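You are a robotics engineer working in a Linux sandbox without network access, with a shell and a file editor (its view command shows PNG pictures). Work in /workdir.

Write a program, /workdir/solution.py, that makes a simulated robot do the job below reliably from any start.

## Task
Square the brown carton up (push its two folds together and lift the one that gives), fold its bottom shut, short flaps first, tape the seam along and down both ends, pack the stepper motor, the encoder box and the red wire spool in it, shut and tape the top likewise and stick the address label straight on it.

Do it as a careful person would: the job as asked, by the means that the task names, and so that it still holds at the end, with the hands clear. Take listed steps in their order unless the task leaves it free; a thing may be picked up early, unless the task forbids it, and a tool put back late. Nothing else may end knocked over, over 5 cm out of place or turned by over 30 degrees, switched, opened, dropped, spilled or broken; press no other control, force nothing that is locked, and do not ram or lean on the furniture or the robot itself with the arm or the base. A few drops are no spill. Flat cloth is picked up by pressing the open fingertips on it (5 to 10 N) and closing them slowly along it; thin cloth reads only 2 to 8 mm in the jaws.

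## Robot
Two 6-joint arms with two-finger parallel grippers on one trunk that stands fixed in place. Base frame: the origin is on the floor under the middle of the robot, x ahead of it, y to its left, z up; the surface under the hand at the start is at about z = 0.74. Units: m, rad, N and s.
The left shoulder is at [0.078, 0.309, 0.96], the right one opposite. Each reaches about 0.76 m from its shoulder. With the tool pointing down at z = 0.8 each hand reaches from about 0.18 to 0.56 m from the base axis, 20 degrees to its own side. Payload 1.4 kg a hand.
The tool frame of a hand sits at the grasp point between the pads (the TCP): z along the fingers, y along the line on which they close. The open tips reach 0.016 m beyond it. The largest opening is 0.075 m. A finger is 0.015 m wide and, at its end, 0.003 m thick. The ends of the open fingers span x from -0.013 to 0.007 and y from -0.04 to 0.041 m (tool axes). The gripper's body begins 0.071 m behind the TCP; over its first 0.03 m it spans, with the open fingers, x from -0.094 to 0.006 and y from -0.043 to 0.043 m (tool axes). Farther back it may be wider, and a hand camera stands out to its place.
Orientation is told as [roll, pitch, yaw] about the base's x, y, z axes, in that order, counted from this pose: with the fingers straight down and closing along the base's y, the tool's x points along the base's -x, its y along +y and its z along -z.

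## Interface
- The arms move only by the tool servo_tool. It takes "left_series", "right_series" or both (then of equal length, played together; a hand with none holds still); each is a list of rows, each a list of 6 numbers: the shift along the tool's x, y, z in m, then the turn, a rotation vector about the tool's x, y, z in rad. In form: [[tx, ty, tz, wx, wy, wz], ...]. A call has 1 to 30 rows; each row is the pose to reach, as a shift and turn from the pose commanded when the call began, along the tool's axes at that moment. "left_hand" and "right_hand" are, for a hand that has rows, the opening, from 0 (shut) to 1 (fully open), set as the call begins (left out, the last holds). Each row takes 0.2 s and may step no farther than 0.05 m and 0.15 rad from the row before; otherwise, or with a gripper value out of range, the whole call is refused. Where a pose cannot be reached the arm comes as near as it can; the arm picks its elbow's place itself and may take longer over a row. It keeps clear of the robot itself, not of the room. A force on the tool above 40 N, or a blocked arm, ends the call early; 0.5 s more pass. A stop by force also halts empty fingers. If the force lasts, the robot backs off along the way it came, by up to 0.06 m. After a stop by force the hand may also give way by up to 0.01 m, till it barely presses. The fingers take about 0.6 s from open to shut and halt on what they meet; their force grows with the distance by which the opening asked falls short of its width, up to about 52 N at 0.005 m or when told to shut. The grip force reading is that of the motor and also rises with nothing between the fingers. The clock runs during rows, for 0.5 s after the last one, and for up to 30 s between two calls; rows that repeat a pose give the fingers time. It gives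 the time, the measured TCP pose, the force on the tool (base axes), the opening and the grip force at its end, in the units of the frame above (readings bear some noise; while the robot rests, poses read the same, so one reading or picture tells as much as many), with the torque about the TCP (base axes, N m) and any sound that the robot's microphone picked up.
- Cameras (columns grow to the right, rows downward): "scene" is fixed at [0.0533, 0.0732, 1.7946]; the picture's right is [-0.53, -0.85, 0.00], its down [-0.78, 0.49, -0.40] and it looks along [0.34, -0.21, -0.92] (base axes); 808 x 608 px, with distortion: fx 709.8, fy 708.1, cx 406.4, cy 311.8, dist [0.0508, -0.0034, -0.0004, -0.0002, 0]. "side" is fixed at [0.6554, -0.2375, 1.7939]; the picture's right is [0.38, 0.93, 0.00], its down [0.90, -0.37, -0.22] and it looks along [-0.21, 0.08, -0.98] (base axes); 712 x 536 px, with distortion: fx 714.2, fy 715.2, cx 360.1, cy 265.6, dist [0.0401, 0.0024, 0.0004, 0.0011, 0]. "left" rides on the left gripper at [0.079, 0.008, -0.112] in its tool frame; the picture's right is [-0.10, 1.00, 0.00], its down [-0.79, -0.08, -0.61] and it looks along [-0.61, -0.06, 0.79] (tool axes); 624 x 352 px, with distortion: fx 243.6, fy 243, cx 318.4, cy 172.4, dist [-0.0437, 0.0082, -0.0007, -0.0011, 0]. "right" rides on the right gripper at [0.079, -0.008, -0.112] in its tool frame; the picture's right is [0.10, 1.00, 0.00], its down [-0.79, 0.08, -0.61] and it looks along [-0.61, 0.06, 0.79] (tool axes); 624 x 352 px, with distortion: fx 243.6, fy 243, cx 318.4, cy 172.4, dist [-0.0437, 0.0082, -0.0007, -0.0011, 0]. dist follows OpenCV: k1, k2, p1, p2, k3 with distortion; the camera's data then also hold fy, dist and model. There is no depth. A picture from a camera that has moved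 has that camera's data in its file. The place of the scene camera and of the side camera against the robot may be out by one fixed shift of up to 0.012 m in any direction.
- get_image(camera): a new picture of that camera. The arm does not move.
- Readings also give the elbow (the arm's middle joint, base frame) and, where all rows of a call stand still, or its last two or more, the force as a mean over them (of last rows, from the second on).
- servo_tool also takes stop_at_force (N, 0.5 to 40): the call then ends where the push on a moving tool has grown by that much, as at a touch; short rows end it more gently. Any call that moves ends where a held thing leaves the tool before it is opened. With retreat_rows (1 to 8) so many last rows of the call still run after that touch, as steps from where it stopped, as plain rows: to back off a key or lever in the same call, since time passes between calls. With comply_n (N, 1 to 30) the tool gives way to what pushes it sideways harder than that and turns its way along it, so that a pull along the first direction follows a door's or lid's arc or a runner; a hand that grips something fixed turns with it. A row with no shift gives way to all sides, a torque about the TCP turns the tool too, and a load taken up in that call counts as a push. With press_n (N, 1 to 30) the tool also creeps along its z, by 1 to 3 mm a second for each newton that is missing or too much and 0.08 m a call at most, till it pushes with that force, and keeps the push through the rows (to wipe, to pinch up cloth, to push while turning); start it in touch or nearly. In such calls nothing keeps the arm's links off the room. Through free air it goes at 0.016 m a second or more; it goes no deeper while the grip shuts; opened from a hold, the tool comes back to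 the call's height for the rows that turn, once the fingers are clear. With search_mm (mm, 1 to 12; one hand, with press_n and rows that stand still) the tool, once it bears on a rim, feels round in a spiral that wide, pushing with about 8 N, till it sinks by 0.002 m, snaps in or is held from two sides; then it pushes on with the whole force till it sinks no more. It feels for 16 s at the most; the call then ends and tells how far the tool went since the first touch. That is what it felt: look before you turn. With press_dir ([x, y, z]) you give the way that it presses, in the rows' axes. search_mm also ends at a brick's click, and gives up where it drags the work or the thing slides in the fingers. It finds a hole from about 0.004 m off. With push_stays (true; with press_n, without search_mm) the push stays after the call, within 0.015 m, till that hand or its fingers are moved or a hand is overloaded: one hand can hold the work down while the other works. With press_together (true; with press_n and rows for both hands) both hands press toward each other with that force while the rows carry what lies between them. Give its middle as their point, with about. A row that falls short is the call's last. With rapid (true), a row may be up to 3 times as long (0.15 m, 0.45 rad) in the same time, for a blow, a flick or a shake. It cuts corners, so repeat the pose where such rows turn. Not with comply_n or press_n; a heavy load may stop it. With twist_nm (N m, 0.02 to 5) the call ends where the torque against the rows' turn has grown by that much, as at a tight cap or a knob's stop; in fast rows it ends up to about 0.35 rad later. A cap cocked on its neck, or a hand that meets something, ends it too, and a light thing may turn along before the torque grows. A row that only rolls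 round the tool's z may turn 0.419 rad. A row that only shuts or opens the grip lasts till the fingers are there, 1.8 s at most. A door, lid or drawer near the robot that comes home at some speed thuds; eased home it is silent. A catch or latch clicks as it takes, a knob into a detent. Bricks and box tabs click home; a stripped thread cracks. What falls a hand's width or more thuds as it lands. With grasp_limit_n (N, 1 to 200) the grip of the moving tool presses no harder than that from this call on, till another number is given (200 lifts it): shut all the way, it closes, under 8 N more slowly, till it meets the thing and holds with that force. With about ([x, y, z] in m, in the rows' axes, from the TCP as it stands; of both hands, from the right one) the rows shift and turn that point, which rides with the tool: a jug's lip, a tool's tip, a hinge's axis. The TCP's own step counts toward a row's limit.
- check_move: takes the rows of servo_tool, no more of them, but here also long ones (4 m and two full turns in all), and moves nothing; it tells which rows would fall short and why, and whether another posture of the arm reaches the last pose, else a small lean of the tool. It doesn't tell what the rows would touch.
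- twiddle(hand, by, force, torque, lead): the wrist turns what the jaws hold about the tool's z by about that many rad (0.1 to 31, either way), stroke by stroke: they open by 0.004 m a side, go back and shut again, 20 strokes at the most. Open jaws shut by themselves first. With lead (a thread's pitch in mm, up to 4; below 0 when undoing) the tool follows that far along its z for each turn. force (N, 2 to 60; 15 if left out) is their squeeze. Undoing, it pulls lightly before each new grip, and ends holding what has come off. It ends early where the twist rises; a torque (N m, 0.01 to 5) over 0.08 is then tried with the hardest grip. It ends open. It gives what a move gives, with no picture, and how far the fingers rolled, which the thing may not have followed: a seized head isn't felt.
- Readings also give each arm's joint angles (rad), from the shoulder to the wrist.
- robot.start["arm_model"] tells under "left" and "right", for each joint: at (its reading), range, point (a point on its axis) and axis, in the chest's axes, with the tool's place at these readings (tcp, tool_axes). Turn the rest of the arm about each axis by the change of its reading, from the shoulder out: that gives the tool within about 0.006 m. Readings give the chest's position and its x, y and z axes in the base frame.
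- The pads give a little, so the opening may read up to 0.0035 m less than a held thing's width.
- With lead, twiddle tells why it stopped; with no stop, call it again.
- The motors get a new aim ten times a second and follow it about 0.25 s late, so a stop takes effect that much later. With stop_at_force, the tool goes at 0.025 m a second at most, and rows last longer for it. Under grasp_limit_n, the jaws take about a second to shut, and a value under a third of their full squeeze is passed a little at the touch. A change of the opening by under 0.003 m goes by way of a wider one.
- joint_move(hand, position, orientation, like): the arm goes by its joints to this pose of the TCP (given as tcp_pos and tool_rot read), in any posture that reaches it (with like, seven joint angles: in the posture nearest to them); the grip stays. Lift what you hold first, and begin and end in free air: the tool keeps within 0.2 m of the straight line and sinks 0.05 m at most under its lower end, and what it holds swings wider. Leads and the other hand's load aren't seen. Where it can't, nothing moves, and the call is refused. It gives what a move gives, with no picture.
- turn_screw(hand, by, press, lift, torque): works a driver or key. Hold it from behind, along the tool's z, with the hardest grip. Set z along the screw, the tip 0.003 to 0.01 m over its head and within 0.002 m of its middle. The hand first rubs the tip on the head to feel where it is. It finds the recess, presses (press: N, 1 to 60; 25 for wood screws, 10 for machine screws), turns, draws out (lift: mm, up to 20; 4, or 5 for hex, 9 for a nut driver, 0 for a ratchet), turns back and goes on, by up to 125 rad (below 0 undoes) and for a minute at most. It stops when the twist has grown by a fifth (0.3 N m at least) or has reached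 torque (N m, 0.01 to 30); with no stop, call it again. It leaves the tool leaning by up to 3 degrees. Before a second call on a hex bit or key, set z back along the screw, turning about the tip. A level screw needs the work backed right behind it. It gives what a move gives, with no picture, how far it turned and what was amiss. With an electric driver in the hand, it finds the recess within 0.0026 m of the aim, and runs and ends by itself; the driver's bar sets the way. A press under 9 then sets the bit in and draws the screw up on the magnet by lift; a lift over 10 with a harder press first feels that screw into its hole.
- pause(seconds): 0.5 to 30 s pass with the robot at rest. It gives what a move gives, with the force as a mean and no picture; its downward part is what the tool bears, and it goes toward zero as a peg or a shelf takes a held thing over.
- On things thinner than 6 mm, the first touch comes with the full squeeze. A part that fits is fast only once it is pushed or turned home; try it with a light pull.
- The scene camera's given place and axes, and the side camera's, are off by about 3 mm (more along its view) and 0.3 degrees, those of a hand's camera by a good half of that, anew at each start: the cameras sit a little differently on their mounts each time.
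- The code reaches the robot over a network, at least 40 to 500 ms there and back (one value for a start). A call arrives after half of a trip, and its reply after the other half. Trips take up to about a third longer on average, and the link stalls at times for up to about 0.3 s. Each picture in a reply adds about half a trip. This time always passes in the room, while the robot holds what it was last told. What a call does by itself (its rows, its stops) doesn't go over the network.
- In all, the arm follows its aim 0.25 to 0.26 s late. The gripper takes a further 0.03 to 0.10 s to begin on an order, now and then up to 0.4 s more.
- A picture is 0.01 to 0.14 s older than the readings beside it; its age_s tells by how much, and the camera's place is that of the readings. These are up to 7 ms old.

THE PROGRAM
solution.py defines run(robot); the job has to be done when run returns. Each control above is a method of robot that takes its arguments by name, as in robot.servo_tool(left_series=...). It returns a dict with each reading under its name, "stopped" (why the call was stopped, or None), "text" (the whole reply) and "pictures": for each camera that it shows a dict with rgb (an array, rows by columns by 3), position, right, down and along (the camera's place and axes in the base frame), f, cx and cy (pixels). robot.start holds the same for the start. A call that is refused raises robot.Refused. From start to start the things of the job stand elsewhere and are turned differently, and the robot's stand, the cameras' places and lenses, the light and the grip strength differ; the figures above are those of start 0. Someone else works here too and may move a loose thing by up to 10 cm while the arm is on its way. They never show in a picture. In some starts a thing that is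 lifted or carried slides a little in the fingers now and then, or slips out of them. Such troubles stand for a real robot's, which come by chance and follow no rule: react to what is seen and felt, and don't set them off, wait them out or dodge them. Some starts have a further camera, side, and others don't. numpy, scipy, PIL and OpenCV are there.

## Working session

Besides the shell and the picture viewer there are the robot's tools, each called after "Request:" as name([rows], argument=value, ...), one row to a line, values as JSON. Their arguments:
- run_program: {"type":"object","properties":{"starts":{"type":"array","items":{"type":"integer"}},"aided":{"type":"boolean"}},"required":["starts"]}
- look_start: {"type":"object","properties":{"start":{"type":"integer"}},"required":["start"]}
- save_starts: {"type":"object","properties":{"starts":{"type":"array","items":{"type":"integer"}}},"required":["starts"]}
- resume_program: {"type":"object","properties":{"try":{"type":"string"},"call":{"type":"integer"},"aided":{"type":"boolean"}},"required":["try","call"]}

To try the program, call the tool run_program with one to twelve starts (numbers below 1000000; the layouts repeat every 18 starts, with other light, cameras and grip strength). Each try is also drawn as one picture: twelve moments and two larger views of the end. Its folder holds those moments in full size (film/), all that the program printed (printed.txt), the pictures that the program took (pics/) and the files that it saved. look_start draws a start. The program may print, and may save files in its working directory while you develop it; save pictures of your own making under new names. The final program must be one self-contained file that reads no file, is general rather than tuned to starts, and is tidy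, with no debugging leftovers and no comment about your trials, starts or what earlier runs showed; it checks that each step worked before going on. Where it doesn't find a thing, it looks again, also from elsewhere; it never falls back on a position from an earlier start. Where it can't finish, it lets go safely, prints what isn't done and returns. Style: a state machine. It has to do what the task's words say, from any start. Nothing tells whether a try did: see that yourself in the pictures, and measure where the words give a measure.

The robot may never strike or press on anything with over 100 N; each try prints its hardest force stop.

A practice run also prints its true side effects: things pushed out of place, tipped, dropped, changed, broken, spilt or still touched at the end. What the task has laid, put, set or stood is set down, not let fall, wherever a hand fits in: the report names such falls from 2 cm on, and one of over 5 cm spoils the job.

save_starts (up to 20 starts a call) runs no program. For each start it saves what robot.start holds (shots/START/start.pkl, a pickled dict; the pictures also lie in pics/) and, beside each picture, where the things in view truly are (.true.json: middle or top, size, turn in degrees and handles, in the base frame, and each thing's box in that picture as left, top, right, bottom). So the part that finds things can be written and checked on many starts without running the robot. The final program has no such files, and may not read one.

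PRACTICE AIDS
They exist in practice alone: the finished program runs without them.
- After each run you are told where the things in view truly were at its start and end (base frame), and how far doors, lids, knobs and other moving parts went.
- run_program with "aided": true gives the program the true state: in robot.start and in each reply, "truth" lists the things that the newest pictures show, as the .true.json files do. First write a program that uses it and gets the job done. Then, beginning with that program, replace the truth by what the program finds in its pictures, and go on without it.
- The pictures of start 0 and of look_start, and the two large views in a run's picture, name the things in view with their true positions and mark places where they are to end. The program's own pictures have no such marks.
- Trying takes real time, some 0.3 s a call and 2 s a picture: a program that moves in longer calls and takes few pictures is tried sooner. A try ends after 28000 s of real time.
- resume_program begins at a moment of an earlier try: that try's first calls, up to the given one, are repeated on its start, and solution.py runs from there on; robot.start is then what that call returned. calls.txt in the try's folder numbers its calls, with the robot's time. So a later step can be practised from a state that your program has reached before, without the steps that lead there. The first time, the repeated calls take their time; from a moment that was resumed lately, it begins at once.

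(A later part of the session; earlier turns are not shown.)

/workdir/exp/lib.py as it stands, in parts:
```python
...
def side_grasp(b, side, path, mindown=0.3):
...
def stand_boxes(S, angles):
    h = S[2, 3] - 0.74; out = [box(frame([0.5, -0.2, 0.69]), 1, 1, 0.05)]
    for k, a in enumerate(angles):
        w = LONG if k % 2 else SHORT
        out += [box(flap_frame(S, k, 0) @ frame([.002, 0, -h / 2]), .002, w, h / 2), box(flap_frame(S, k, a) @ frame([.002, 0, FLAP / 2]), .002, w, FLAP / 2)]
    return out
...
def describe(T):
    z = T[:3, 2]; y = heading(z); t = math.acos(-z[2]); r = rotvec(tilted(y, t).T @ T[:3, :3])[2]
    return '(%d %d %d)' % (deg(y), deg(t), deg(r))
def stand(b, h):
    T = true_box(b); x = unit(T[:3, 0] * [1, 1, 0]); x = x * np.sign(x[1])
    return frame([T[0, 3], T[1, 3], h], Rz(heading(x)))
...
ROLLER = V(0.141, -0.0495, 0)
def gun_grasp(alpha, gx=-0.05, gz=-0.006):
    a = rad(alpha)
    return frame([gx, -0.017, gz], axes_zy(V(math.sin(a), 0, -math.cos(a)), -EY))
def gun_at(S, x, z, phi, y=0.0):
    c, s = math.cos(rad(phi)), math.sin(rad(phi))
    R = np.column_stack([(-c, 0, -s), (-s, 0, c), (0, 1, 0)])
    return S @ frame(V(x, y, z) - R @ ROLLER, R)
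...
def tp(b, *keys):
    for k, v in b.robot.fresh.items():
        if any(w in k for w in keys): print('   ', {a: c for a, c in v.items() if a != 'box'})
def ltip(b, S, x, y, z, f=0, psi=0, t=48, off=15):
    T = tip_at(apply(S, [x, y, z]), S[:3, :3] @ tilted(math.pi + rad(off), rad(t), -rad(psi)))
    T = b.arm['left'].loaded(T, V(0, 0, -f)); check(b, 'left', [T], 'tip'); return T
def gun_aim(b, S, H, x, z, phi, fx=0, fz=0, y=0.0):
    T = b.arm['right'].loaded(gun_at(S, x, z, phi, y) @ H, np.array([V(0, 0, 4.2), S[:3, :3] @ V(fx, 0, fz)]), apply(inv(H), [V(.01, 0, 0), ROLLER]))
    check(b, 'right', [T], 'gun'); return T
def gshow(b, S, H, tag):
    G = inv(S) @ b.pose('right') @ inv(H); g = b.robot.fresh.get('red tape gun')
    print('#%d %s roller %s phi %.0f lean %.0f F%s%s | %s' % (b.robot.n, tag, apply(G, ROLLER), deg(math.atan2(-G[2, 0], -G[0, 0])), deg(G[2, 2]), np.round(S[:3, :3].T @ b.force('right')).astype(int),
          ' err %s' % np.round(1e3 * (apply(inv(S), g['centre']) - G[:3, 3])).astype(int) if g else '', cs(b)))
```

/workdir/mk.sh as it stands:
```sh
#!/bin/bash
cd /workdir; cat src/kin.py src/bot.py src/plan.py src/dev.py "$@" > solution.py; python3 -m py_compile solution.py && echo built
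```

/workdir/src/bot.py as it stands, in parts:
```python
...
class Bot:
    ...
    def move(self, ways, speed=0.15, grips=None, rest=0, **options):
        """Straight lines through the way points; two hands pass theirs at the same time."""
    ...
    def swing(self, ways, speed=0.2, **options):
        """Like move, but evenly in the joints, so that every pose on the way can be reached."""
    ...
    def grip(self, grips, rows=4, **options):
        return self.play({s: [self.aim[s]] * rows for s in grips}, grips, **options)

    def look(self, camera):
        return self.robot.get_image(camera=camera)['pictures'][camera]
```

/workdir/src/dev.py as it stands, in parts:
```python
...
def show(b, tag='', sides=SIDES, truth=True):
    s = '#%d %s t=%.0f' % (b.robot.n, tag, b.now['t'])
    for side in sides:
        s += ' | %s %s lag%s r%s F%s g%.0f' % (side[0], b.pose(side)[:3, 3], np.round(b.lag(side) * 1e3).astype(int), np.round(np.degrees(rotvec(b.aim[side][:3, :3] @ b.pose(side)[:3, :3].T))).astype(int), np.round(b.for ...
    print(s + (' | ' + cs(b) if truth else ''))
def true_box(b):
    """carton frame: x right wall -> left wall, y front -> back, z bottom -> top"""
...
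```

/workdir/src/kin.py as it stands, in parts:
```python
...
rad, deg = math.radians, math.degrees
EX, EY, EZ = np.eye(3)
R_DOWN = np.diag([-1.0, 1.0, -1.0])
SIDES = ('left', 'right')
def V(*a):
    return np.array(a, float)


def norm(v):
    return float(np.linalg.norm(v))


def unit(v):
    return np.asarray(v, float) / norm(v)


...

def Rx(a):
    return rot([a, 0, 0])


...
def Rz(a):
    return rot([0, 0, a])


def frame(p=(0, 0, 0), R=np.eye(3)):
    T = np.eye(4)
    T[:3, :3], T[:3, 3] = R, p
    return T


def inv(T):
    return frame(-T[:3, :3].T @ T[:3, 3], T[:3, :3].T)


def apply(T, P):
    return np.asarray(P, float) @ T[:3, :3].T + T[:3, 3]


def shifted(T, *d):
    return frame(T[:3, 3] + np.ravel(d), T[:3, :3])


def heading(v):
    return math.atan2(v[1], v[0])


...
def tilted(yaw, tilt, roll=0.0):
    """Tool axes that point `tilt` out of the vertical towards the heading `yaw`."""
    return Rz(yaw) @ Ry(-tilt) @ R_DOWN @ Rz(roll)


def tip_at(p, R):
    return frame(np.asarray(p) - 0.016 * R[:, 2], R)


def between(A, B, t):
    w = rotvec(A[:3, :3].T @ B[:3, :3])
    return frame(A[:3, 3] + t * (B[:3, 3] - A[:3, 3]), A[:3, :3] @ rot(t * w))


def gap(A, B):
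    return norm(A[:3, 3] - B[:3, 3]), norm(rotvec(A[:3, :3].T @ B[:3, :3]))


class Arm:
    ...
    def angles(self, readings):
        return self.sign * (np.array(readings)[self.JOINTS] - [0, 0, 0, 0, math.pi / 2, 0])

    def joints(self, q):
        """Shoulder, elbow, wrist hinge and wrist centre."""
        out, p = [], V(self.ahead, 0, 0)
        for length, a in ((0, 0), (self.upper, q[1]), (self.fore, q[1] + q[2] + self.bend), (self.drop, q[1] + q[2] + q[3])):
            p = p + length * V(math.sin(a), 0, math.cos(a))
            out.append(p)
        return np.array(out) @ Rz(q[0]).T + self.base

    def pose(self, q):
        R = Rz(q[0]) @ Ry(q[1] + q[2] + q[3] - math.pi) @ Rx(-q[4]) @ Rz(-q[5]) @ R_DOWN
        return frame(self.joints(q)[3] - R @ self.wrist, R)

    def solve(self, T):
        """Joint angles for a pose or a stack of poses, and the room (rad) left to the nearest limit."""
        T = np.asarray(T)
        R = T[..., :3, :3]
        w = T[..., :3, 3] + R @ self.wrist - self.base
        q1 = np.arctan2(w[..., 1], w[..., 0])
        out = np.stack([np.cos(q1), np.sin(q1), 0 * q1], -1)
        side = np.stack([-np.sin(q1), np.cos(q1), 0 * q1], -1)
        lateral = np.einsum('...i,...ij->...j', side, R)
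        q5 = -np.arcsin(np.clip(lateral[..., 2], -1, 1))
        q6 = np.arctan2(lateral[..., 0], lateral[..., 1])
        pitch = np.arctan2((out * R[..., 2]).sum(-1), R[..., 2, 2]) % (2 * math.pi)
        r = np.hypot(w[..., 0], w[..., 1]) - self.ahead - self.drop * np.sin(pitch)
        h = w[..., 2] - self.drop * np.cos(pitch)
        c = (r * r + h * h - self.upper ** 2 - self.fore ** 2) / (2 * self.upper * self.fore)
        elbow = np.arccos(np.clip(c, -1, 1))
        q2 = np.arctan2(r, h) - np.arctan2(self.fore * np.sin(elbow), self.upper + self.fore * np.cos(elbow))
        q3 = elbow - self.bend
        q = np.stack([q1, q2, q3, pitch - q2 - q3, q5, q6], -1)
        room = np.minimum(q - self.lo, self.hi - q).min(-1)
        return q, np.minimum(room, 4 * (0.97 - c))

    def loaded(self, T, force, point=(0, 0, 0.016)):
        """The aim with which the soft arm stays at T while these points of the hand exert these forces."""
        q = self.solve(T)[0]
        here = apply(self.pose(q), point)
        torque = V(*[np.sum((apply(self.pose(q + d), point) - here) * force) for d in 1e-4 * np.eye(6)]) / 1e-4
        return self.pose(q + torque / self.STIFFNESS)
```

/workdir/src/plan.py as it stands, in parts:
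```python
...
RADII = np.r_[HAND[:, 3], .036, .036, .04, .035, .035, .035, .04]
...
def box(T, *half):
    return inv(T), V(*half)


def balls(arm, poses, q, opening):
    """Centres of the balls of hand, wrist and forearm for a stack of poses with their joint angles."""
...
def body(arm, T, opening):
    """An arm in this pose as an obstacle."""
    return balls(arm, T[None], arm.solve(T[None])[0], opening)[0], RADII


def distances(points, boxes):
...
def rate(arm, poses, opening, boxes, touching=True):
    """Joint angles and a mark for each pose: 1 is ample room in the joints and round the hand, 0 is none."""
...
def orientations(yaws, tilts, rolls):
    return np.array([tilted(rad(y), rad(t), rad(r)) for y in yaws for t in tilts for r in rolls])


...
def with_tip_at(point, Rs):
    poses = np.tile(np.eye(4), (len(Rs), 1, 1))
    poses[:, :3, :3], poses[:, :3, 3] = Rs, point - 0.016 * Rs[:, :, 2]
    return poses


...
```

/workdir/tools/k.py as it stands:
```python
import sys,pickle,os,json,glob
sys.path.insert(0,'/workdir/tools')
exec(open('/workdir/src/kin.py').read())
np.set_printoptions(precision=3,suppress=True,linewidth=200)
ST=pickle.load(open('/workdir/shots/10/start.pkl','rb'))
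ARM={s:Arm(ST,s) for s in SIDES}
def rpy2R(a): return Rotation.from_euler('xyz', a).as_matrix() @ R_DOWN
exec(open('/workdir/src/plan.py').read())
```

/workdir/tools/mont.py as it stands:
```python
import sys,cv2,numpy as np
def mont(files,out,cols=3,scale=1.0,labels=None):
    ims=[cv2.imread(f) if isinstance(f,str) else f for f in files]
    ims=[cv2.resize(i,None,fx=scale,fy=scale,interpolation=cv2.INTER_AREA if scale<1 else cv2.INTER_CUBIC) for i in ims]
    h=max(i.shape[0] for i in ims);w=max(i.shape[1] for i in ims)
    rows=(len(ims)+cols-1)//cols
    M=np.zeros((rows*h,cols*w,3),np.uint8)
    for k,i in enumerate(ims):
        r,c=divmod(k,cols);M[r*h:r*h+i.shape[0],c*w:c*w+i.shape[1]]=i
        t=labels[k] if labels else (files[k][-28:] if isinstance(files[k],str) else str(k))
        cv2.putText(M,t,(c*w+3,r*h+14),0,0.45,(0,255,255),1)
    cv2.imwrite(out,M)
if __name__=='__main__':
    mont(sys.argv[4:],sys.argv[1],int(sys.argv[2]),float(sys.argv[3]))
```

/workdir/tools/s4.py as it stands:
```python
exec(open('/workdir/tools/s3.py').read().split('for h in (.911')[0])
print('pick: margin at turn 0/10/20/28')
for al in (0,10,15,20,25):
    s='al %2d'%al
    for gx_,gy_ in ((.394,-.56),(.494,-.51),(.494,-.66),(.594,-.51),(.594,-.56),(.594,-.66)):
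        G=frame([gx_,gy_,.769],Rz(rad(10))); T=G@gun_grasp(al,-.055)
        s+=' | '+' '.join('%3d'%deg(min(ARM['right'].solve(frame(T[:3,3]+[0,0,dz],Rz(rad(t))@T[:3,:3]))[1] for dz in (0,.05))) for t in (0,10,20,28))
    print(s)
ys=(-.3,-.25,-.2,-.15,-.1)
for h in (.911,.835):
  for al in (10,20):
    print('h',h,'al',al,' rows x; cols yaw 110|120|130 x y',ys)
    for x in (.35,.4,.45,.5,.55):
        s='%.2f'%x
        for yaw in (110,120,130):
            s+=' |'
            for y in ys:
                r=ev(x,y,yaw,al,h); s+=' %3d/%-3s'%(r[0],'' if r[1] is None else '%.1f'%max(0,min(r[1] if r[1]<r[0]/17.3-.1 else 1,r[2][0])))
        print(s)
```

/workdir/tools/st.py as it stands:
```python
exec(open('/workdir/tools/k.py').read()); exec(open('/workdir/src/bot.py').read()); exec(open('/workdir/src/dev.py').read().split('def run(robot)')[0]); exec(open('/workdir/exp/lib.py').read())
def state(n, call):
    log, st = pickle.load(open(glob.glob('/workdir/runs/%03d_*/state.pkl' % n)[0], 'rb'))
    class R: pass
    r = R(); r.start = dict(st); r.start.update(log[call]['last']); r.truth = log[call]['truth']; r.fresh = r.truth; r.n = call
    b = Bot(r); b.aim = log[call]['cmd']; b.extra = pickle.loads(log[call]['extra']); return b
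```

View /workdir/v/a.png

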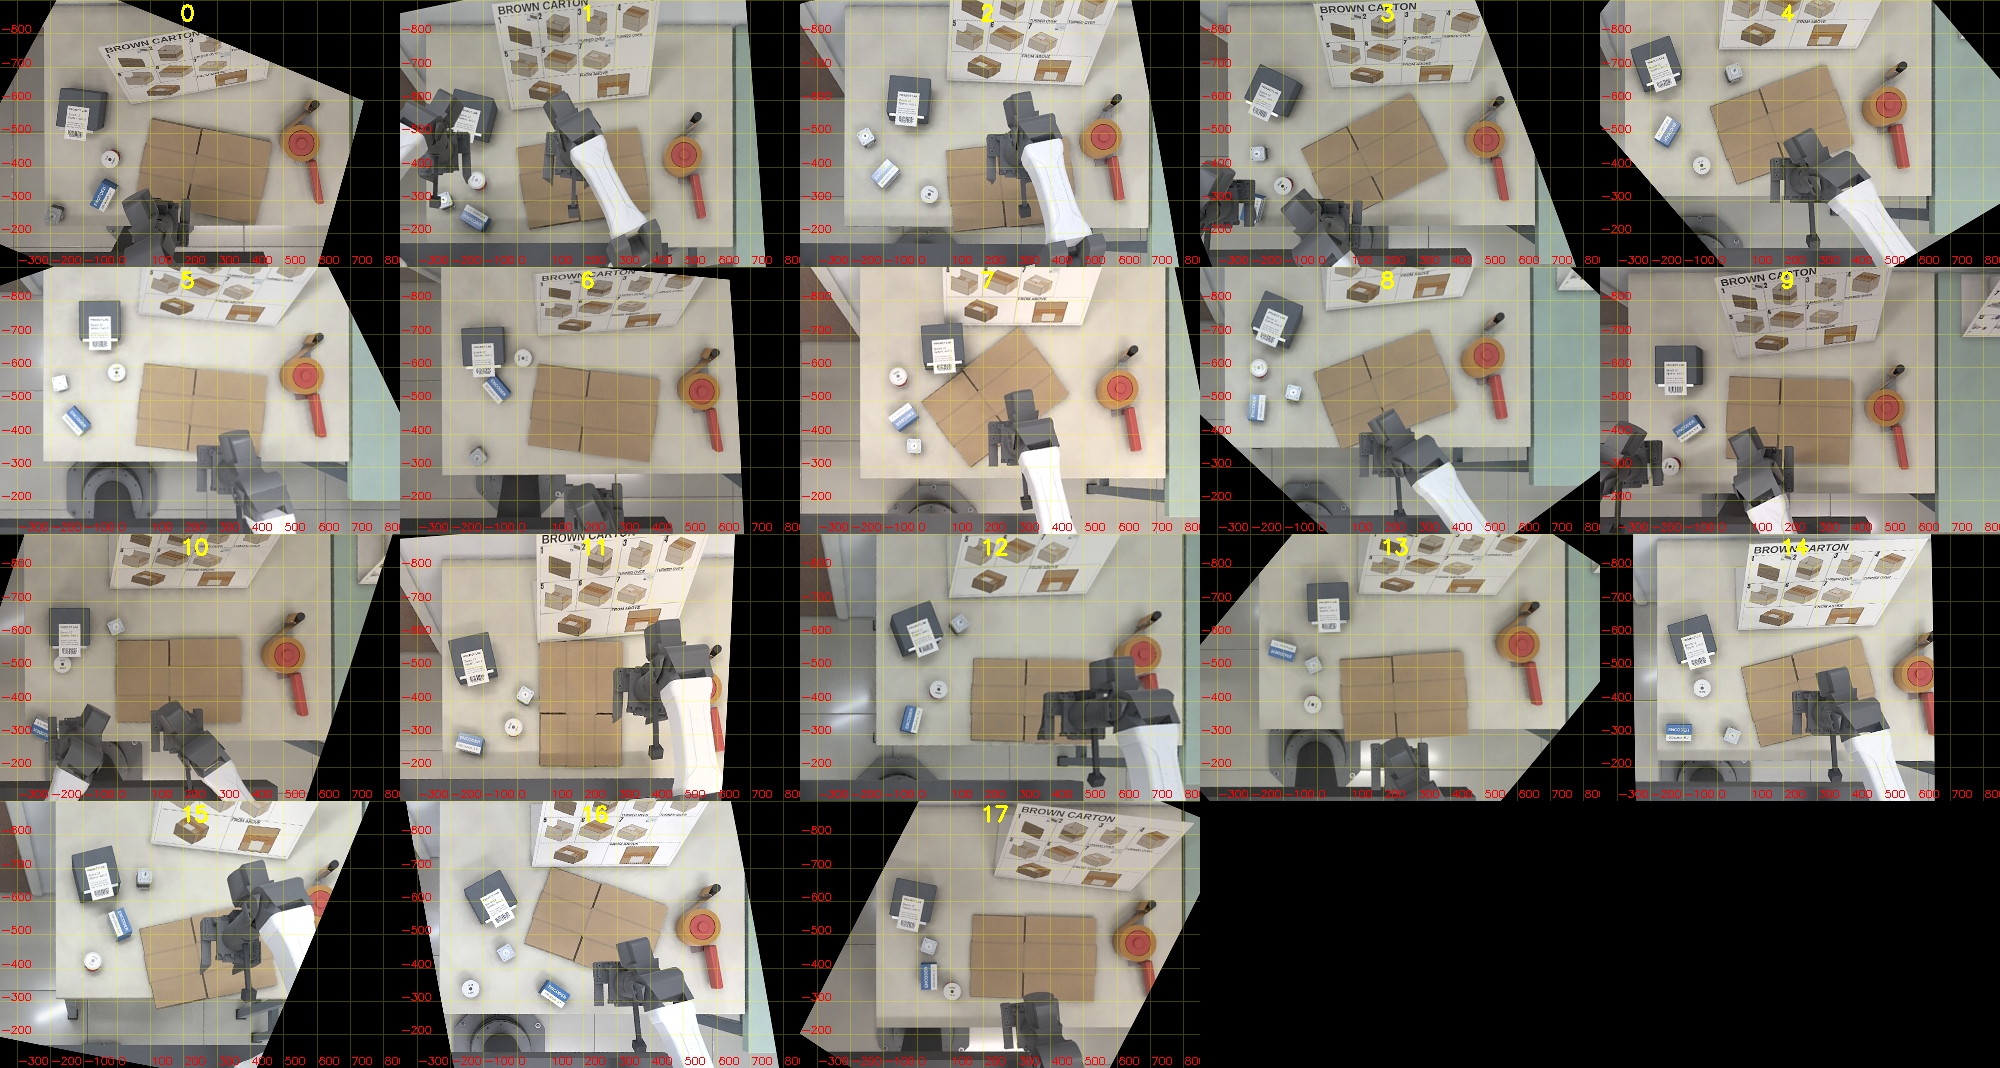

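```bash
cd /workdir
cat > exp/e26.py <<'E'
FROM=(20,94)
def gun_boxes(G): return [box(G@frame([.036,.009,0]),.05,.05,.029),box(G@frame([-.088,-.017,0]),.066,.011,.016),box(G@frame([.11,-.03,0]),.043,.032,.029)]
def main(b):
    T0 = true_box(b); S = stand(b, 0.911)
    T1 = frame([.45, -.19, T0[2, 3]], Rz(rad(121) - heading(S[:3, 0])) @ T0[:3, :3])
    b.move({'left': ltip(b, S, .2, 0, .08)}, 0.15)
    path = [between(T0, T1, t) for t in np.linspace(0, 1, 5)]
    G = {s: side_grasp(b, s, path) for s in SIDES}
    at = lambda s, T, d: T @ shifted(G[s][0], G[s][1] * d)
    b.swing({s: [shifted(at(s, T0, 0.04), 0, 0, 0.1), at(s, T0, 0.03)] for s in SIDES}, grips={s: .06 for s in SIDES}); show(b, 'pre')
    b.move({s: [at(s, T, -.015) for T in path] for s in SIDES}, 0.08); show(b, 'turned')
    b.move({s: [at(s, T1, 0.04), shifted(at(s, T1, 0.05), 0, 0, .14)] for s in SIDES}, 0.1); show(b, 'released')
    S = stand(b, 0.911)
    G = frame([.494, -.511, .769], Rz(rad(10))); H = gun_grasp(20, -.06)
    T = G @ H; T = frame(T[:3, 3], Rz(rad(24)) @ T[:3, :3])
    b.swing({'right': [shifted(T, 0, 0, 0.16), shifted(T, 0, 0, 0.07)]}, grips={'right': .075})
    b.move({'right': T}, 0.08, rest=1); show(b, 'down', ['right'], False)
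    b.grip({'right': .04}); b.grip({'right': .03}); b.grip({'right': 0}, 5); show(b, 'gripped', ['right'], False); tp(b, 'gun')
    b.move({'right': shifted(T, 0, 0, 0.1)}, 0.06)
    L = lambda *a: ltip(b, S, *a, off=0)
    b.swing({'right': [gun_aim(b, S, H, -.22, .0, 86), gun_aim(b, S, H, -.17, -.055, 86)]}, 0.15); gshow(b, S, H, 'ready')
    b.swing({'left': L(.01, 0, .08)}, grips={'left': .075})
    b.move({'left': [L(.01, 0, .035), L(.01, 0, .012, 8)]}, 0.1); b.move({'left': L(.01, 0, .008, 14)}, 0.1, grips={'left': .045}, rest=1); show(b, 'held', ['left'])
    S = stand(b, 0.911); b.look('scene'); b.look('left')
    off = V(0, -.007, 0); bias = V(0, 0, 0)
    def where(): return apply(inv(S) @ b.pose('right') @ inv(H), ROLLER) - off
    def go(tag, pts, free='y', speed=0.05, rest=0):
        P = [gun_aim(b, S, H, x + off[0] + bias[0], z + off[2] + bias[2], ph, fx, fz, y=off[1] + bias[1]) for x, z, ph, fx, fz in pts]
        b.move({'right': P}, speed, rest=rest); gshow(b, S, H, tag)
        e = V(pts[-1][0], 0, pts[-1][1]) - where()
        for i, a in enumerate('xyz'):
            bias[i] = np.clip(bias[i] + 0.5 * e[i], -.025, .025) if a in free else 0
        return where()
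    go('wall', [(-.12, -.055, 86, 0, 0), (-.12, -.055, 86, 5, 0)], rest=2)
    off[0] = where()[0] + .1255
    go('up', [(-.1255, -.035, 86, 5, 0)], 'yz'); p = go('up', [(-.1255, -.012, 86, 5, 0)], 'yz')
    for z in np.arange(-.004, .03, .005):
        p = go('edge', [(-.1255, z, 86, 4 if z < 0 else 3, 0)], 'yz' if z < 0 else 'y')
        if p[0] > -.11: break
    p = go('top', [(max(p[0], -.095), .0155, 84, 1, -3), (-.08, .0155, 82, 0, -6)], 'y')
    p = go('top', [(-.07, .0155, 80, 0, -10)], 'xy'); off[2] = p[2] - .0155
    WAY = [(-.06, .016, 80), (.02, .016, 66), (.1, .016, 44), (.1255, 0, 42), (.1255, -.05, 42), (.135, -.05, 70)]
    obs = sum([gun_boxes(gun_at(S, *w)) + [body(b.arm['right'], gun_at(S, *w) @ H, .022)] for w in WAY], []) + stand_boxes(S, [1.57] * 4)
    poses = with_tip_at(apply(S, [.06, -.058, .0045]), orientations(range(-150, -40, 10), range(30, 71, 10), range(-120, 121, 15)))
    q, m = rate(b.arm['left'], poses, 0, obs); m = m - 0.02 * ((q - b.angles('left')) ** 2).sum(1); P = poses[m.argmax()]; print('hold', m.max(), describe(P))
    b.move({'left': [L(.01, 0, .01), L(.05, -.02, .03)]}, 0.15, grips={'left': .045})
    b.swing({'left': shifted(P, 0, 0, .02)}, grips={'left': 0})
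    b.move({'left': [P, b.arm['left'].loaded(P, V(0, 0, -14))]}, 0.1); show(b, 'hold', ['left']); b.look('scene')
    for x, ph in ((-.02, 75), (.02, 66), (.06, 55), (.09, 46)):
        go('along', [(x, .0155, ph, 0, -9)], 'xy')
    go('edge', [(.103, .0155, 42, 0, -5)], 'y')
    go('edge', [(.115, .0155, 40, 0, -4)], 'y')
    for x, z, fx, fz in ((.122, .01, -1, -3), (.1255, 0, -2, -2), (.1255, -.015, -3, -1), (.1255, -.03, -3, -1), (.1255, -.045, -3, -1), (.1255, -.055, -3, -1)):
        go('down', [(x, z, 40, fx, fz)], 'yz' if z < 0 else 'y', 0.04)
    for ph in (52, 62, 72, 82):
        go('cut', [(.1255, -.052, ph, -3, 0)], 'yz', 0.08)
        if 'snap' in b.now['text']: break
    b.look('scene')
    go('away', [(.17, -.045, 50, 0, 0), (.17, .08, 60, 0, 0), (-.1, .08, 80, 0, 0), (-.2, .06, 80, 0, 0)], '', 0.15)
    b.move({'left': [P, shifted(P, 0, 0, .04)]}); b.swing({'left': L(.22, 0, .0)})
    b.look('left'); b.look('scene')
E
./mk.sh exp/lib.py exp/e26.py
```

```text
built
```

Request:
resume_program(try="020_start10", call=94, aided=true)

```text
start 10: the program ran to its end; ended at 234 s after 55 calls; force stops 0; side effects: spares gun is still touched; spares carton front bottom is still touched; picture: runs/027_start10/film.png
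truly, at the start (base frame, m): brown carton middle [0.45, -0.11, 0.742], turned -90.0 degrees; stepper motor middle [0.615, 0.005, 0.77], turned -65.0 degrees; brown carton inside top [0.41, -0.11, 0.823], turned -90.0 degrees; encoder box middle [0.308, 0.22, 0.762], turned 65.0 degrees; red wire spool middle [0.505, 0.165, 0.759], turned 92.0 degrees; address label middle [0.575, 0.145, 0.815], turned -90.0 degrees; brown carton left bottom flap middle [0.368, -0.08, 0.748], turned to 0.0 degrees (shut 90.0, open 0.0); brown carton front bottom flap middle [0.364, -0.11, 0.742], turned to 0.0 degrees (shut 90.0, open 0.0); brown carton left wall middle [0.45, -0.08, 0.748], turned to 2.0 degrees (shut 90.0, open 0.0); brown carton back bottom flap middle [0.364, -0.27, 0.751], turned to 0.0 degrees (shut 90.0, open 0.0); brown carton right bottom flap middle [0.368, -0.3, 0.745], turned to -0.0 degrees (shut 90.0, open 0.0); brown carton back wall middle [0.45, -0.27, 0.751], turned to 178.0 degrees (shut 90.0, open 0.0); brown carton left top flap middle [0.532, -0.08, 0.748], turned to 0.0 degrees (shut 90.0, open 0.0); brown carton front top flap middle [0.536, -0.11, 0.742], turned to 0.0 degrees (shut 90.0, open 0.0); brown carton right wall middle [0.45, -0.3, 0.745], turned to 2.0 degrees (shut 90.0, open 0.0); brown carton back top flap middle [0.536, -0.27, 0.751], turned to 0.0 degrees (shut 90.0, open 0.0)
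truly, at the end (base frame, m): brown carton middle [0.535, -0.141, 0.855], turned -79.0 degrees; stepper motor middle [0.625, 0.011, 0.77], turned -80.0 degrees; encoder box middle [0.308, 0.22, 0.762], turned 65.0 degrees; red wire spool middle [0.505, 0.165, 0.759], turned 92.0 degrees; address label middle [0.576, 0.145, 0.815], turned -90.0 degrees; brown carton left bottom flap middle [0.461, -0.19, 0.928], turned to 84.5 degrees (shut 90.0, open 0.0); red tape gun middle [0.37, -0.049, 0.994], turned -74.0 degrees; brown carton left wall middle [0.501, -0.203, 0.971], turned to 87.9 degrees (shut 90.0, open 0.0); brown carton front bottom flap middle [0.457, -0.106, 0.849], turned to -3.9 degrees (shut 90.0, open 0.0); brown carton left top flap middle [0.578, -0.235, 0.976], turned to 1.0 degrees (shut 90.0, open 0.0); brown carton back bottom flap middle [0.414, -0.238, 0.858], turned to 43.6 degrees (shut 90.0, open 0.0); brown carton front top flap middle [0.615, -0.174, 0.861], turned to 1.1 degrees (shut 90.0, open 0.0); brown carton right bottom flap middle [0.466, -0.21, 0.787], turned to 88.5 degrees (shut 90.0, open 0.0); brown carton back wall middle [0.473, -0.292, 0.866], turned to 92.1 degrees (shut 90.0, open 0.0); brown carton right wall middle [0.507, -0.229, 0.749], turned to 87.9 degrees (shut 90.0, open 0.0); brown carton back top flap middle [0.552, -0.325, 0.871], turned to 0.1 degrees (shut 90.0, open 0.0)
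truly, parts that move: brown carton left bottom flap turns from 90 (shut) to 0 (open) degrees: 0 at the start, 0 to 89.7 on the way, 84.5 at the end; brown carton front bottom flap turns from 90 (shut) to 0 (open) degrees: 0 at the start, -19.8 to 69.2 on the way, -3.9 at the end; brown carton left wall turns from 90 (shut) to 0 (open) degrees: 2 at the start, 2 to 92.3 on the way, 87.9 at the end; brown carton back bottom flap turns from 90 (shut) to 0 (open) degrees: 0 at the start, 0 to 90 on the way, 43.6 at the end; brown carton right bottom flap turns from 90 (shut) to 0 (open) degrees: -0 at the start, -0 to 89.9 on the way, 88.5 at the end; brown carton back wall turns from 90 (shut) to 0 (open) degrees: 178 at the start, 87.7 to 178 on the way, 92.1 at the end; brown carton left top flap turns from 90 (shut) to 0 (open) degrees: 0 at the start, 0 to 1.1 on the way, 1 at the end; brown carton front top flap turns from 90 (shut) to 0 (open) degrees: 0 at the start, -0.9 to 1.9 on the way, 1.1 at the end
r arm; short by 0.006 m and 0.017 rad)
#135 down roller [ 0.13 -0.03 -0.  ] phi 44 lean -3 F[-2 -1 -3] err [ 2 18  6] | C[0.516, -0.118, 0.853] y-128 t88 bb:48 bt:0 fb:-5 ft:1 lb:85 lt:1 rb:88 
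#136 NOTE right hand out of reach, approached as far as the arm can: row 1 (row 1: the arm would meet the other arm; short by 0.008 m and 0.035 rad)
#136 down roller [ 0.13 -0.03 -0.  ] phi 44 lean -3 F[-2  0 -3] err [ 2 18  6] | C[0.516, -0.118, 0.853] y-128 t88 bb:48 bt:0 fb:-5 ft:1 lb:85 lt:1 rb:88 
#137 NOTE right hand out of reach, approached as far as the arm can: row 1 (row 1: the arm would meet the other arm; short by 0.008 m and 0.017 rad)
#137 down roller [ 0.13 -0.03 -0.  ] phi 44 lean -3 F[-2  0 -4] err [ 2 18  6] | C[0.516, -0.118, 0.853] y-128 t88 bb:48 bt:0 fb:-5 ft:1 lb:85 lt:1 rb:88 
#138 NOTE right hand out of reach, approached as far as the arm can: row 1 (row 1: the arm would meet the other arm; short by 0.007 m and 0.017 rad)
#138 down roller [ 0.13 -0.03 -0.  ] phi 44 lean -3 F[-2 -1 -4] err [ 2 18  6] | C[0.516, -0.118, 0.853] y-128 t88 bb:48 bt:0 fb:-5 ft:1 lb:85 lt:1 rb:88 
#139 NOTE right hand out of reach, approached as far as the arm can: row 1 (row 1: the arm would meet the other arm; short by 0.007 m and 0.017 rad)
#139 down roller [ 0.13 -0.03 -0.  ] phi 44 lean -3 F[-2  0 -3] err [ 2 18  6] | C[0.516, -0.118, 0.853] y-128 t88 bb:48 bt:0 fb:-5 ft:1 lb:85 lt:1 rb:88 
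#140 cut roller [ 0.109  0.017 -0.062] phi 47 lean -2 F[ 5 -6 -2] err [ 5 19  6] | C[0.49, -0.132, 0.853] y-117 t88 bb:43 bt:0 fb:-5 ft:1 lb:84 lt:1 rt:1 
#141 cut roller [ 0.104  0.003 -0.065] phi 56 lean -2 F[ 0  0 -6] err [ 4 18  6] | C[0.51, -0.143, 0.855] y-154 t88 bb:43 bt:0 fb:-5 ft:1 lb:84 lt:1 rb:88 
#142 cut roller [ 0.105 -0.007 -0.066] phi 67 lean -2 F[ 2 -1 -5] err [ 3 17  6] | C[0.526, -0.152, 0.855] y-152 t88 bb:43 bt:0 fb:-5 ft:1 lb:84 lt:1 rb:88 
#143 cut roller [ 0.104 -0.015 -0.064] phi 77 lean -3 F[ 2 -4 -5] err [ 2 15  4] | C[0.538, -0.162, 0.855] y-155 t88 bb:43 bt:0 fb:-5 ft:1 lb:84 lt:1 rb:88 
#145 NOTE right hand out of reach, approached as far as the arm can: row 6 (row 6: the arm would meet the other arm; short by 0.026 m and 0.07 rad)
#145 away roller [ 0.171 -0.011 -0.062] phi 54 lean -3 F[-1  0 -4] err [ 3 18  5] | C[0.537, -0.156, 0.853] y-114 t88 bb:43 bt:0 fb:-5 ft:1 lb:84 lt:1 rb:88 
#147 NOTE left hand out of reach, approached as far as the arm can: row 3 (row 3: the arm would meet the other arm; short by 0.031 m and 0.087 rad)
real 190 s
```

```bash
cd /workdir; cut -c1-110 $(ls -d runs/* | tail -1)/printed.txt | head -42; python3 tools/mont.py v/a.png 3 .8 $(ls -d runs/* | tail -1)/pics/*.png
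```

```text
left grasp margin 52 (45, 70, 180)
right grasp margin -4 (45, 40, 0)
#96 pre t=154 | l [0.493 0.01  0.883] lag[ 0  2 -7] r[0 0 0] F[-1  1  1] g60 | r [ 0.44  -0.293  0.876] lag[-2
#97 turned t=158 | l [ 0.388 -0.082  0.876] lag[  2 -16   1] r[-2 -1 -1] F[-5  9  4] g60 | r [ 0.51  -0.309  0
#98 NOTE right hand out of reach, approached as far as the arm can: row 1 (row 1: joint 4 at its end (1 is at 
#98 released t=158 | l [ 0.381 -0.076  0.872] lag[0 0 0] r[0 0 0] F[ 7 -6 -1] g60 | r [ 0.506 -0.305  0.873] l
#100 down t=165 | r [ 0.438 -0.532  0.766] lag[ 0 -6 -3] r[-1 -1 -1] F[-2  0  3] g75
#103 gripped t=170 | r [ 0.442 -0.536  0.767] lag[-4 -2 -4] r[ 0  0 -1] F[-1  1  2] g22
    {'name': 'red tape gun', 'centre': [0.48, -0.484, 0.771], 'size': [0.307, 0.125, 0.058], 'yaw': 36.0, 'til
#106 ready roller [-0.163 -0.001 -0.06 ] phi 88 lean 1 F[-4 -4 -2] err [-3  3 -1] | C[0.383, -0.222, 0.866] y-
#109 held t=187 | l [ 0.402 -0.121  0.856] lag[ -9  19 -31] r[4 3 1] F[-1  1  6] g45 | C[0.416, -0.29, 0.866] 
#112 wall roller [-0.111 -0.012 -0.056] phi 87 lean 0 F[-4  1 -4] err [-7  3  1] | C[0.416, -0.29, 0.866] y-58
#113 NOTE heard: rip
#113 up roller [-0.11  -0.011 -0.038] phi 87 lean -0 F[-5  0 -6] err [-8  3  1] | C[0.416, -0.29, 0.866] y-59 
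#114 up roller [-0.11  -0.01  -0.016] phi 87 lean -0 F[-5 -1 -5] err [-8  3  1] | C[0.416, -0.289, 0.866] y-59
#115 NOTE heard: rip
#115 edge roller [-0.11  -0.008 -0.005] phi 86 lean 0 F[-3  1 -7] err [-7  3  1] | C[0.416, -0.289, 0.866] y-5
#116 edge roller [-0.111 -0.007  0.   ] phi 86 lean 0 F[-3  0 -6] err [-7  3  1] | C[0.415, -0.289, 0.866] y-5
#117 edge roller [-0.111 -0.007  0.003] phi 86 lean 0 F[-3 -1 -4] err [-6  3  0] | C[0.415, -0.289, 0.866] y-5
#118 edge roller [-0.101 -0.008  0.013] phi 88 lean -0 F[-3 -1 -4] err [-6  3  0] | C[0.415, -0.289, 0.866] y-
#119 edge roller [-0.1   -0.006  0.014] phi 88 lean -0 F[-2  1 -6] err [-6  2  0] | C[0.415, -0.289, 0.866] y-
#120 edge roller [-0.1   -0.004  0.016] phi 88 lean 0 F[-2  2 -7] err [-6  3  0] | C[0.414, -0.29, 0.867] y-59
#121 edge roller [-0.1   -0.002  0.018] phi 88 lean 1 F[ -2   2 -11] err [-7  3  0] | C[0.412, -0.29, 0.868] y
#122 top roller [-0.103  0.001  0.007] phi 78 lean 2 F[-10  -5   3] err [-6  3  4] | C[0.411, -0.289, 0.866] y
#123 top roller [-0.104  0.005  0.004] phi 74 lean 3 F[-6 -1  4] err [-7  4  5] | C[0.411, -0.289, 0.866] y-60
hold 0.48071529855583806 (-90 70 -14)
MARGIN tip left [-7.] [-50.  72.  14.  47.  10.   9.]
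#124 NOTE left hand out of reach, approached as far as the arm can: row 6 (row 6: the arm is stretched; short 
#126 STOPPED stopped in row 8 (left hand): the arm was blocked (hand on something outside); the commanded pose
#126 NOTE heard: snap
#126 hold t=208 | l [ 0.572 -0.168  0.996] lag[0 0 0] r[0 0 0] F[-9  7 -2] g0 | C[0.463, -0.208, 0.905] y-128 
#128 along roller [ 0.044  0.085 -0.068] phi 81 lean 17 F[-3  3 -1] err [-5  6  2] | C[0.489, -0.132, 0.905] y
#129 along roller [ 0.042  0.08  -0.068] phi 69 lean 18 F[-2  9 -4] err [-4  7  4] | C[0.493, -0.126, 0.905] y
#130 along roller [ 0.053  0.052 -0.053] phi 53 lean 14 F[-2  6 -1] err [-2 11  8] | C[0.496, -0.12, 0.905] y-
#131 along roller [ 0.135 -0.026 -0.029] phi 50 lean 2 F[ 1 -1 -1] err [ 2 17  7] | C[0.505, -0.106, 0.883] y1
#132 edge roller [ 0.13  -0.037 -0.006] phi 45 lean -2 F[-2  4 -3] err [ 3 18  7] | C[0.517, -0.119, 0.854] y-
#133 NOTE right hand out of reach, approached as far as the arm can: row 2 (row 2: the arm would meet the othe
#133 edge roller [ 0.132 -0.032 -0.001] phi 44 lean -3 F[-3  5 -5] err [ 2 18  6] | C[0.516, -0.118, 0.853] y-
#134 NOTE right hand out of reach, approached as far as the arm can: row 1 (row 1: the arm would meet the othe
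#134 down roller [ 0.132 -0.032 -0.001] phi 44 lean -3 F[-3  0 -2] err [ 2 18  6] | C[0.516, -0.118, 0.853] y-
#135 NOTE right hand out of reach, approached as far as the arm can: row 1 (row 1: the arm would meet the othe
#135 down roller [ 0.13 -0.03 -0.  ] phi 44 lean -3 F[-2 -1 -3] err [ 2 18  6] | C[0.516, -0.118, 0.853] y-128
```

View /workdir/v/a.png

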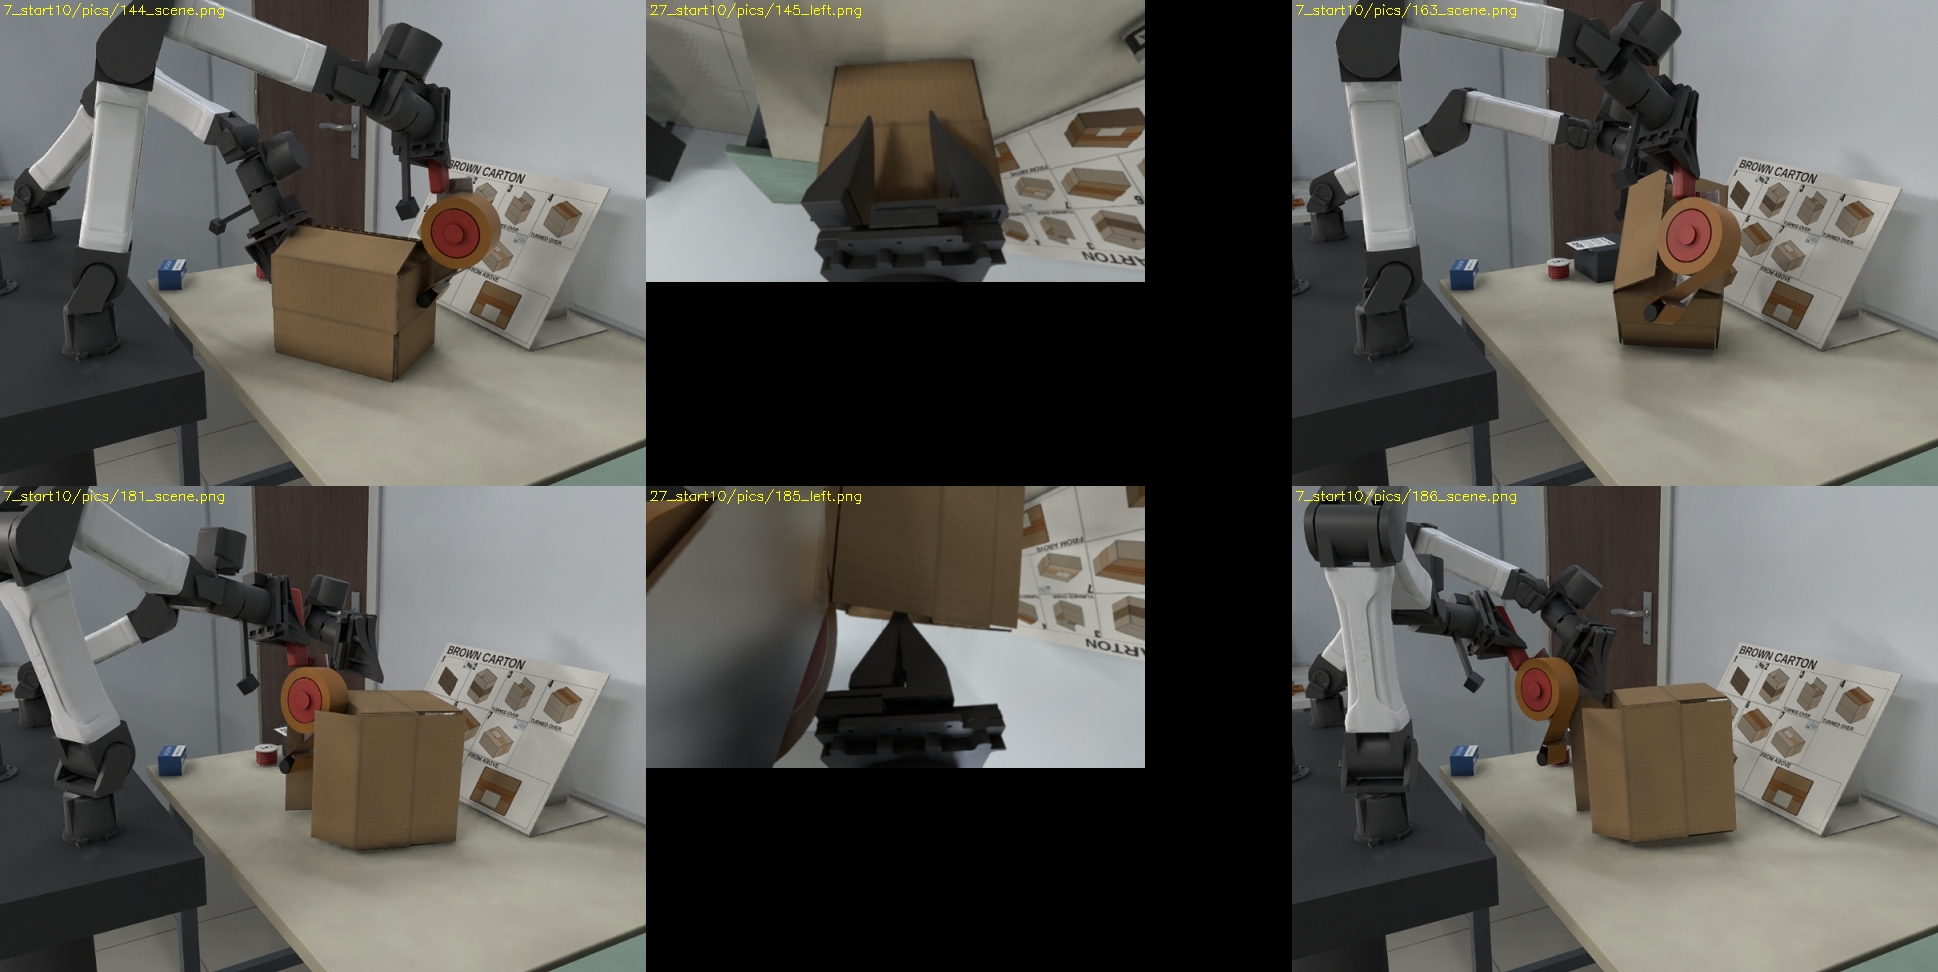

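```bash
cd /workdir
python3 - <<'P'
s=open('/workdir/src/kin.py').read()
old=s[s.index("    def joints(self, q):"):s.index("    def solve(self, T):")]
new='''    def joints(self, q):
        """Shoulder, elbow, wrist hinge and wrist centre, for one set of angles or a stack of them."""
        q = np.asarray(q)
        out = np.stack([np.cos(q[..., 0]), np.sin(q[..., 0]), 0 * q[..., 0]], -1)
        points = [self.base + self.ahead * out]
        slope = np.cumsum(q[..., 1:4], -1) + [0, self.bend, 0]
        for k, length in enumerate((self.upper, self.fore, self.drop)):
            points.append(points[-1] + length * (out * np.sin(slope[..., k, None]) + EZ * np.cos(slope[..., k, None])))
        return np.array(points)

    def pose(self, q):
        q = np.asarray(q)
        R = about(2, q[..., 0]) @ about(1, q[..., 1:4].sum(-1) - math.pi) @ about(0, -q[..., 4]) @ about(2, -q[..., 5]) @ R_DOWN
        return frame(self.joints(q)[3] - R @ self.wrist, R)

'''
s=s.replace(old,new)
old=s[s.index("def Rx(a):"):s.index("def inv(T):")]
new='''def about(axis, a):
    """The turn about a coordinate axis, for one angle or a stack of them."""
    i, j = (axis + 1) % 3, (axis + 2) % 3
    R = np.zeros(np.shape(a) + (3, 3))
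    R[..., axis, axis], R[..., i, i], R[..., j, j], R[..., j, i], R[..., i, j] = 1, np.cos(a), np.cos(a), np.sin(a), -np.sin(a)
    return R


def Rx(a):
    return about(0, a)


def Ry(a):
    return about(1, a)


def Rz(a):
    return about(2, a)


def frame(p=(0, 0, 0), R=np.eye(3)):
    T = np.zeros(np.broadcast_shapes(np.shape(p)[:-1], np.shape(R)[:-2]) + (4, 4))
    T[..., :3, :3], T[..., :3, 3], T[..., 3, 3] = R, p, 1
    return T


'''
s=s.replace(old,new)
open('/workdir/src/kin.py','w').write(s)
P
cat > exp/e27.py <<'E'
def main(b):
    T = b.robot.truth
    bw, lw = T['back wall'], T['left wall']; u = unit(np.array(bw['pivot']) - lw['pivot']); C = np.array(bw['pivot']) - .19 * u
    rng = np.random.default_rng(1)
    floor = [box(frame([0.5, -0.2, 0.7]), 1, 1, 0.14), box(frame([.85, -.2, .9]), .25, .5, .12), box(frame([-.02, 0, .86]), .15, .45, .06)]
    park = {'left': tip_at(V(.2, .5, .95), tilted(rad(50), rad(10))), 'right': tip_at(V(.2, -.55, .95), tilted(rad(-50), rad(10)))}
    b.swing(park)
    for side in SIDES:
        arm = b.arm[side]; pic = b.robot.start['pictures'][side]
        cam = inv(frame(b.robot.start[side + '_tcp_pos'], Rotation.from_euler('xyz', b.robot.start[side + '_tool_rot']).as_matrix() @ R_DOWN)) @ frame(pic['position'], np.array([pic['right'], pic['down'], pic['along']]).T)
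        q = rng.uniform(arm.lo + .15, arm.hi - .15, (400000, 6)); q[:, 0] = rng.uniform(-1.3, .9, len(q)); P = arm.pose(q); K = P @ cam
        c = np.einsum('nji,nj->ni', K[:, :3, :3], C - K[:, :3, 3]); uv = c[:, :2] / c[:, 2:] * 243
        ok = (c[:, 2] > .2) & (np.linalg.norm(c, axis=1) < .42) & (abs(uv[:, 0]) < 130) & (uv[:, 1] > -110) & (uv[:, 1] < -50) & (K[:, 2, 3] > .93)
        q, P = q[ok], P[ok]; q2, m = rate(arm, P, .075, floor, False); ok = (m > .5) & (abs(q2 - q).max(1) < .01); q, P = q[ok], P[ok]; print(side, len(q))
        b.swing({side: tip_at(V(.35, .1 if side == 'left' else -.25, 1.0), tilted(0, rad(20)))})
        used = [b.angles(side)]
        for n in range(12):
            far = cdist(q, np.array(used)).min(1) - .3 * np.abs(q - used[-1]).max(1)
            for i in np.argsort(-far)[:200]:
                way = used[-1] + np.linspace(0, 1, 20)[:, None] * (q[i] - used[-1])
                if (distances(balls(arm, arm.pose(way), way, .075), floor) - RADII).min() > 0: break
            b.swing({side: P[i]}, 0.24); used.append(q[i]); b.look(side)
        b.swing({side: [tip_at(V(.35, .1 if side == 'left' else -.25, 1.0), tilted(0, rad(20))), park[side]]})
    b.look('scene')
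E
./mk.sh exp/lib.py exp/e27.py; python3 -c "
exec(open('/workdir/tools/st.py').read())
b=state(25,127); print(gap(ARM['left'].pose(b.angles('left')),b.pose('left')))"
```

```text
built
(0.00016562582921676746, 0.0018158822892351302)
```

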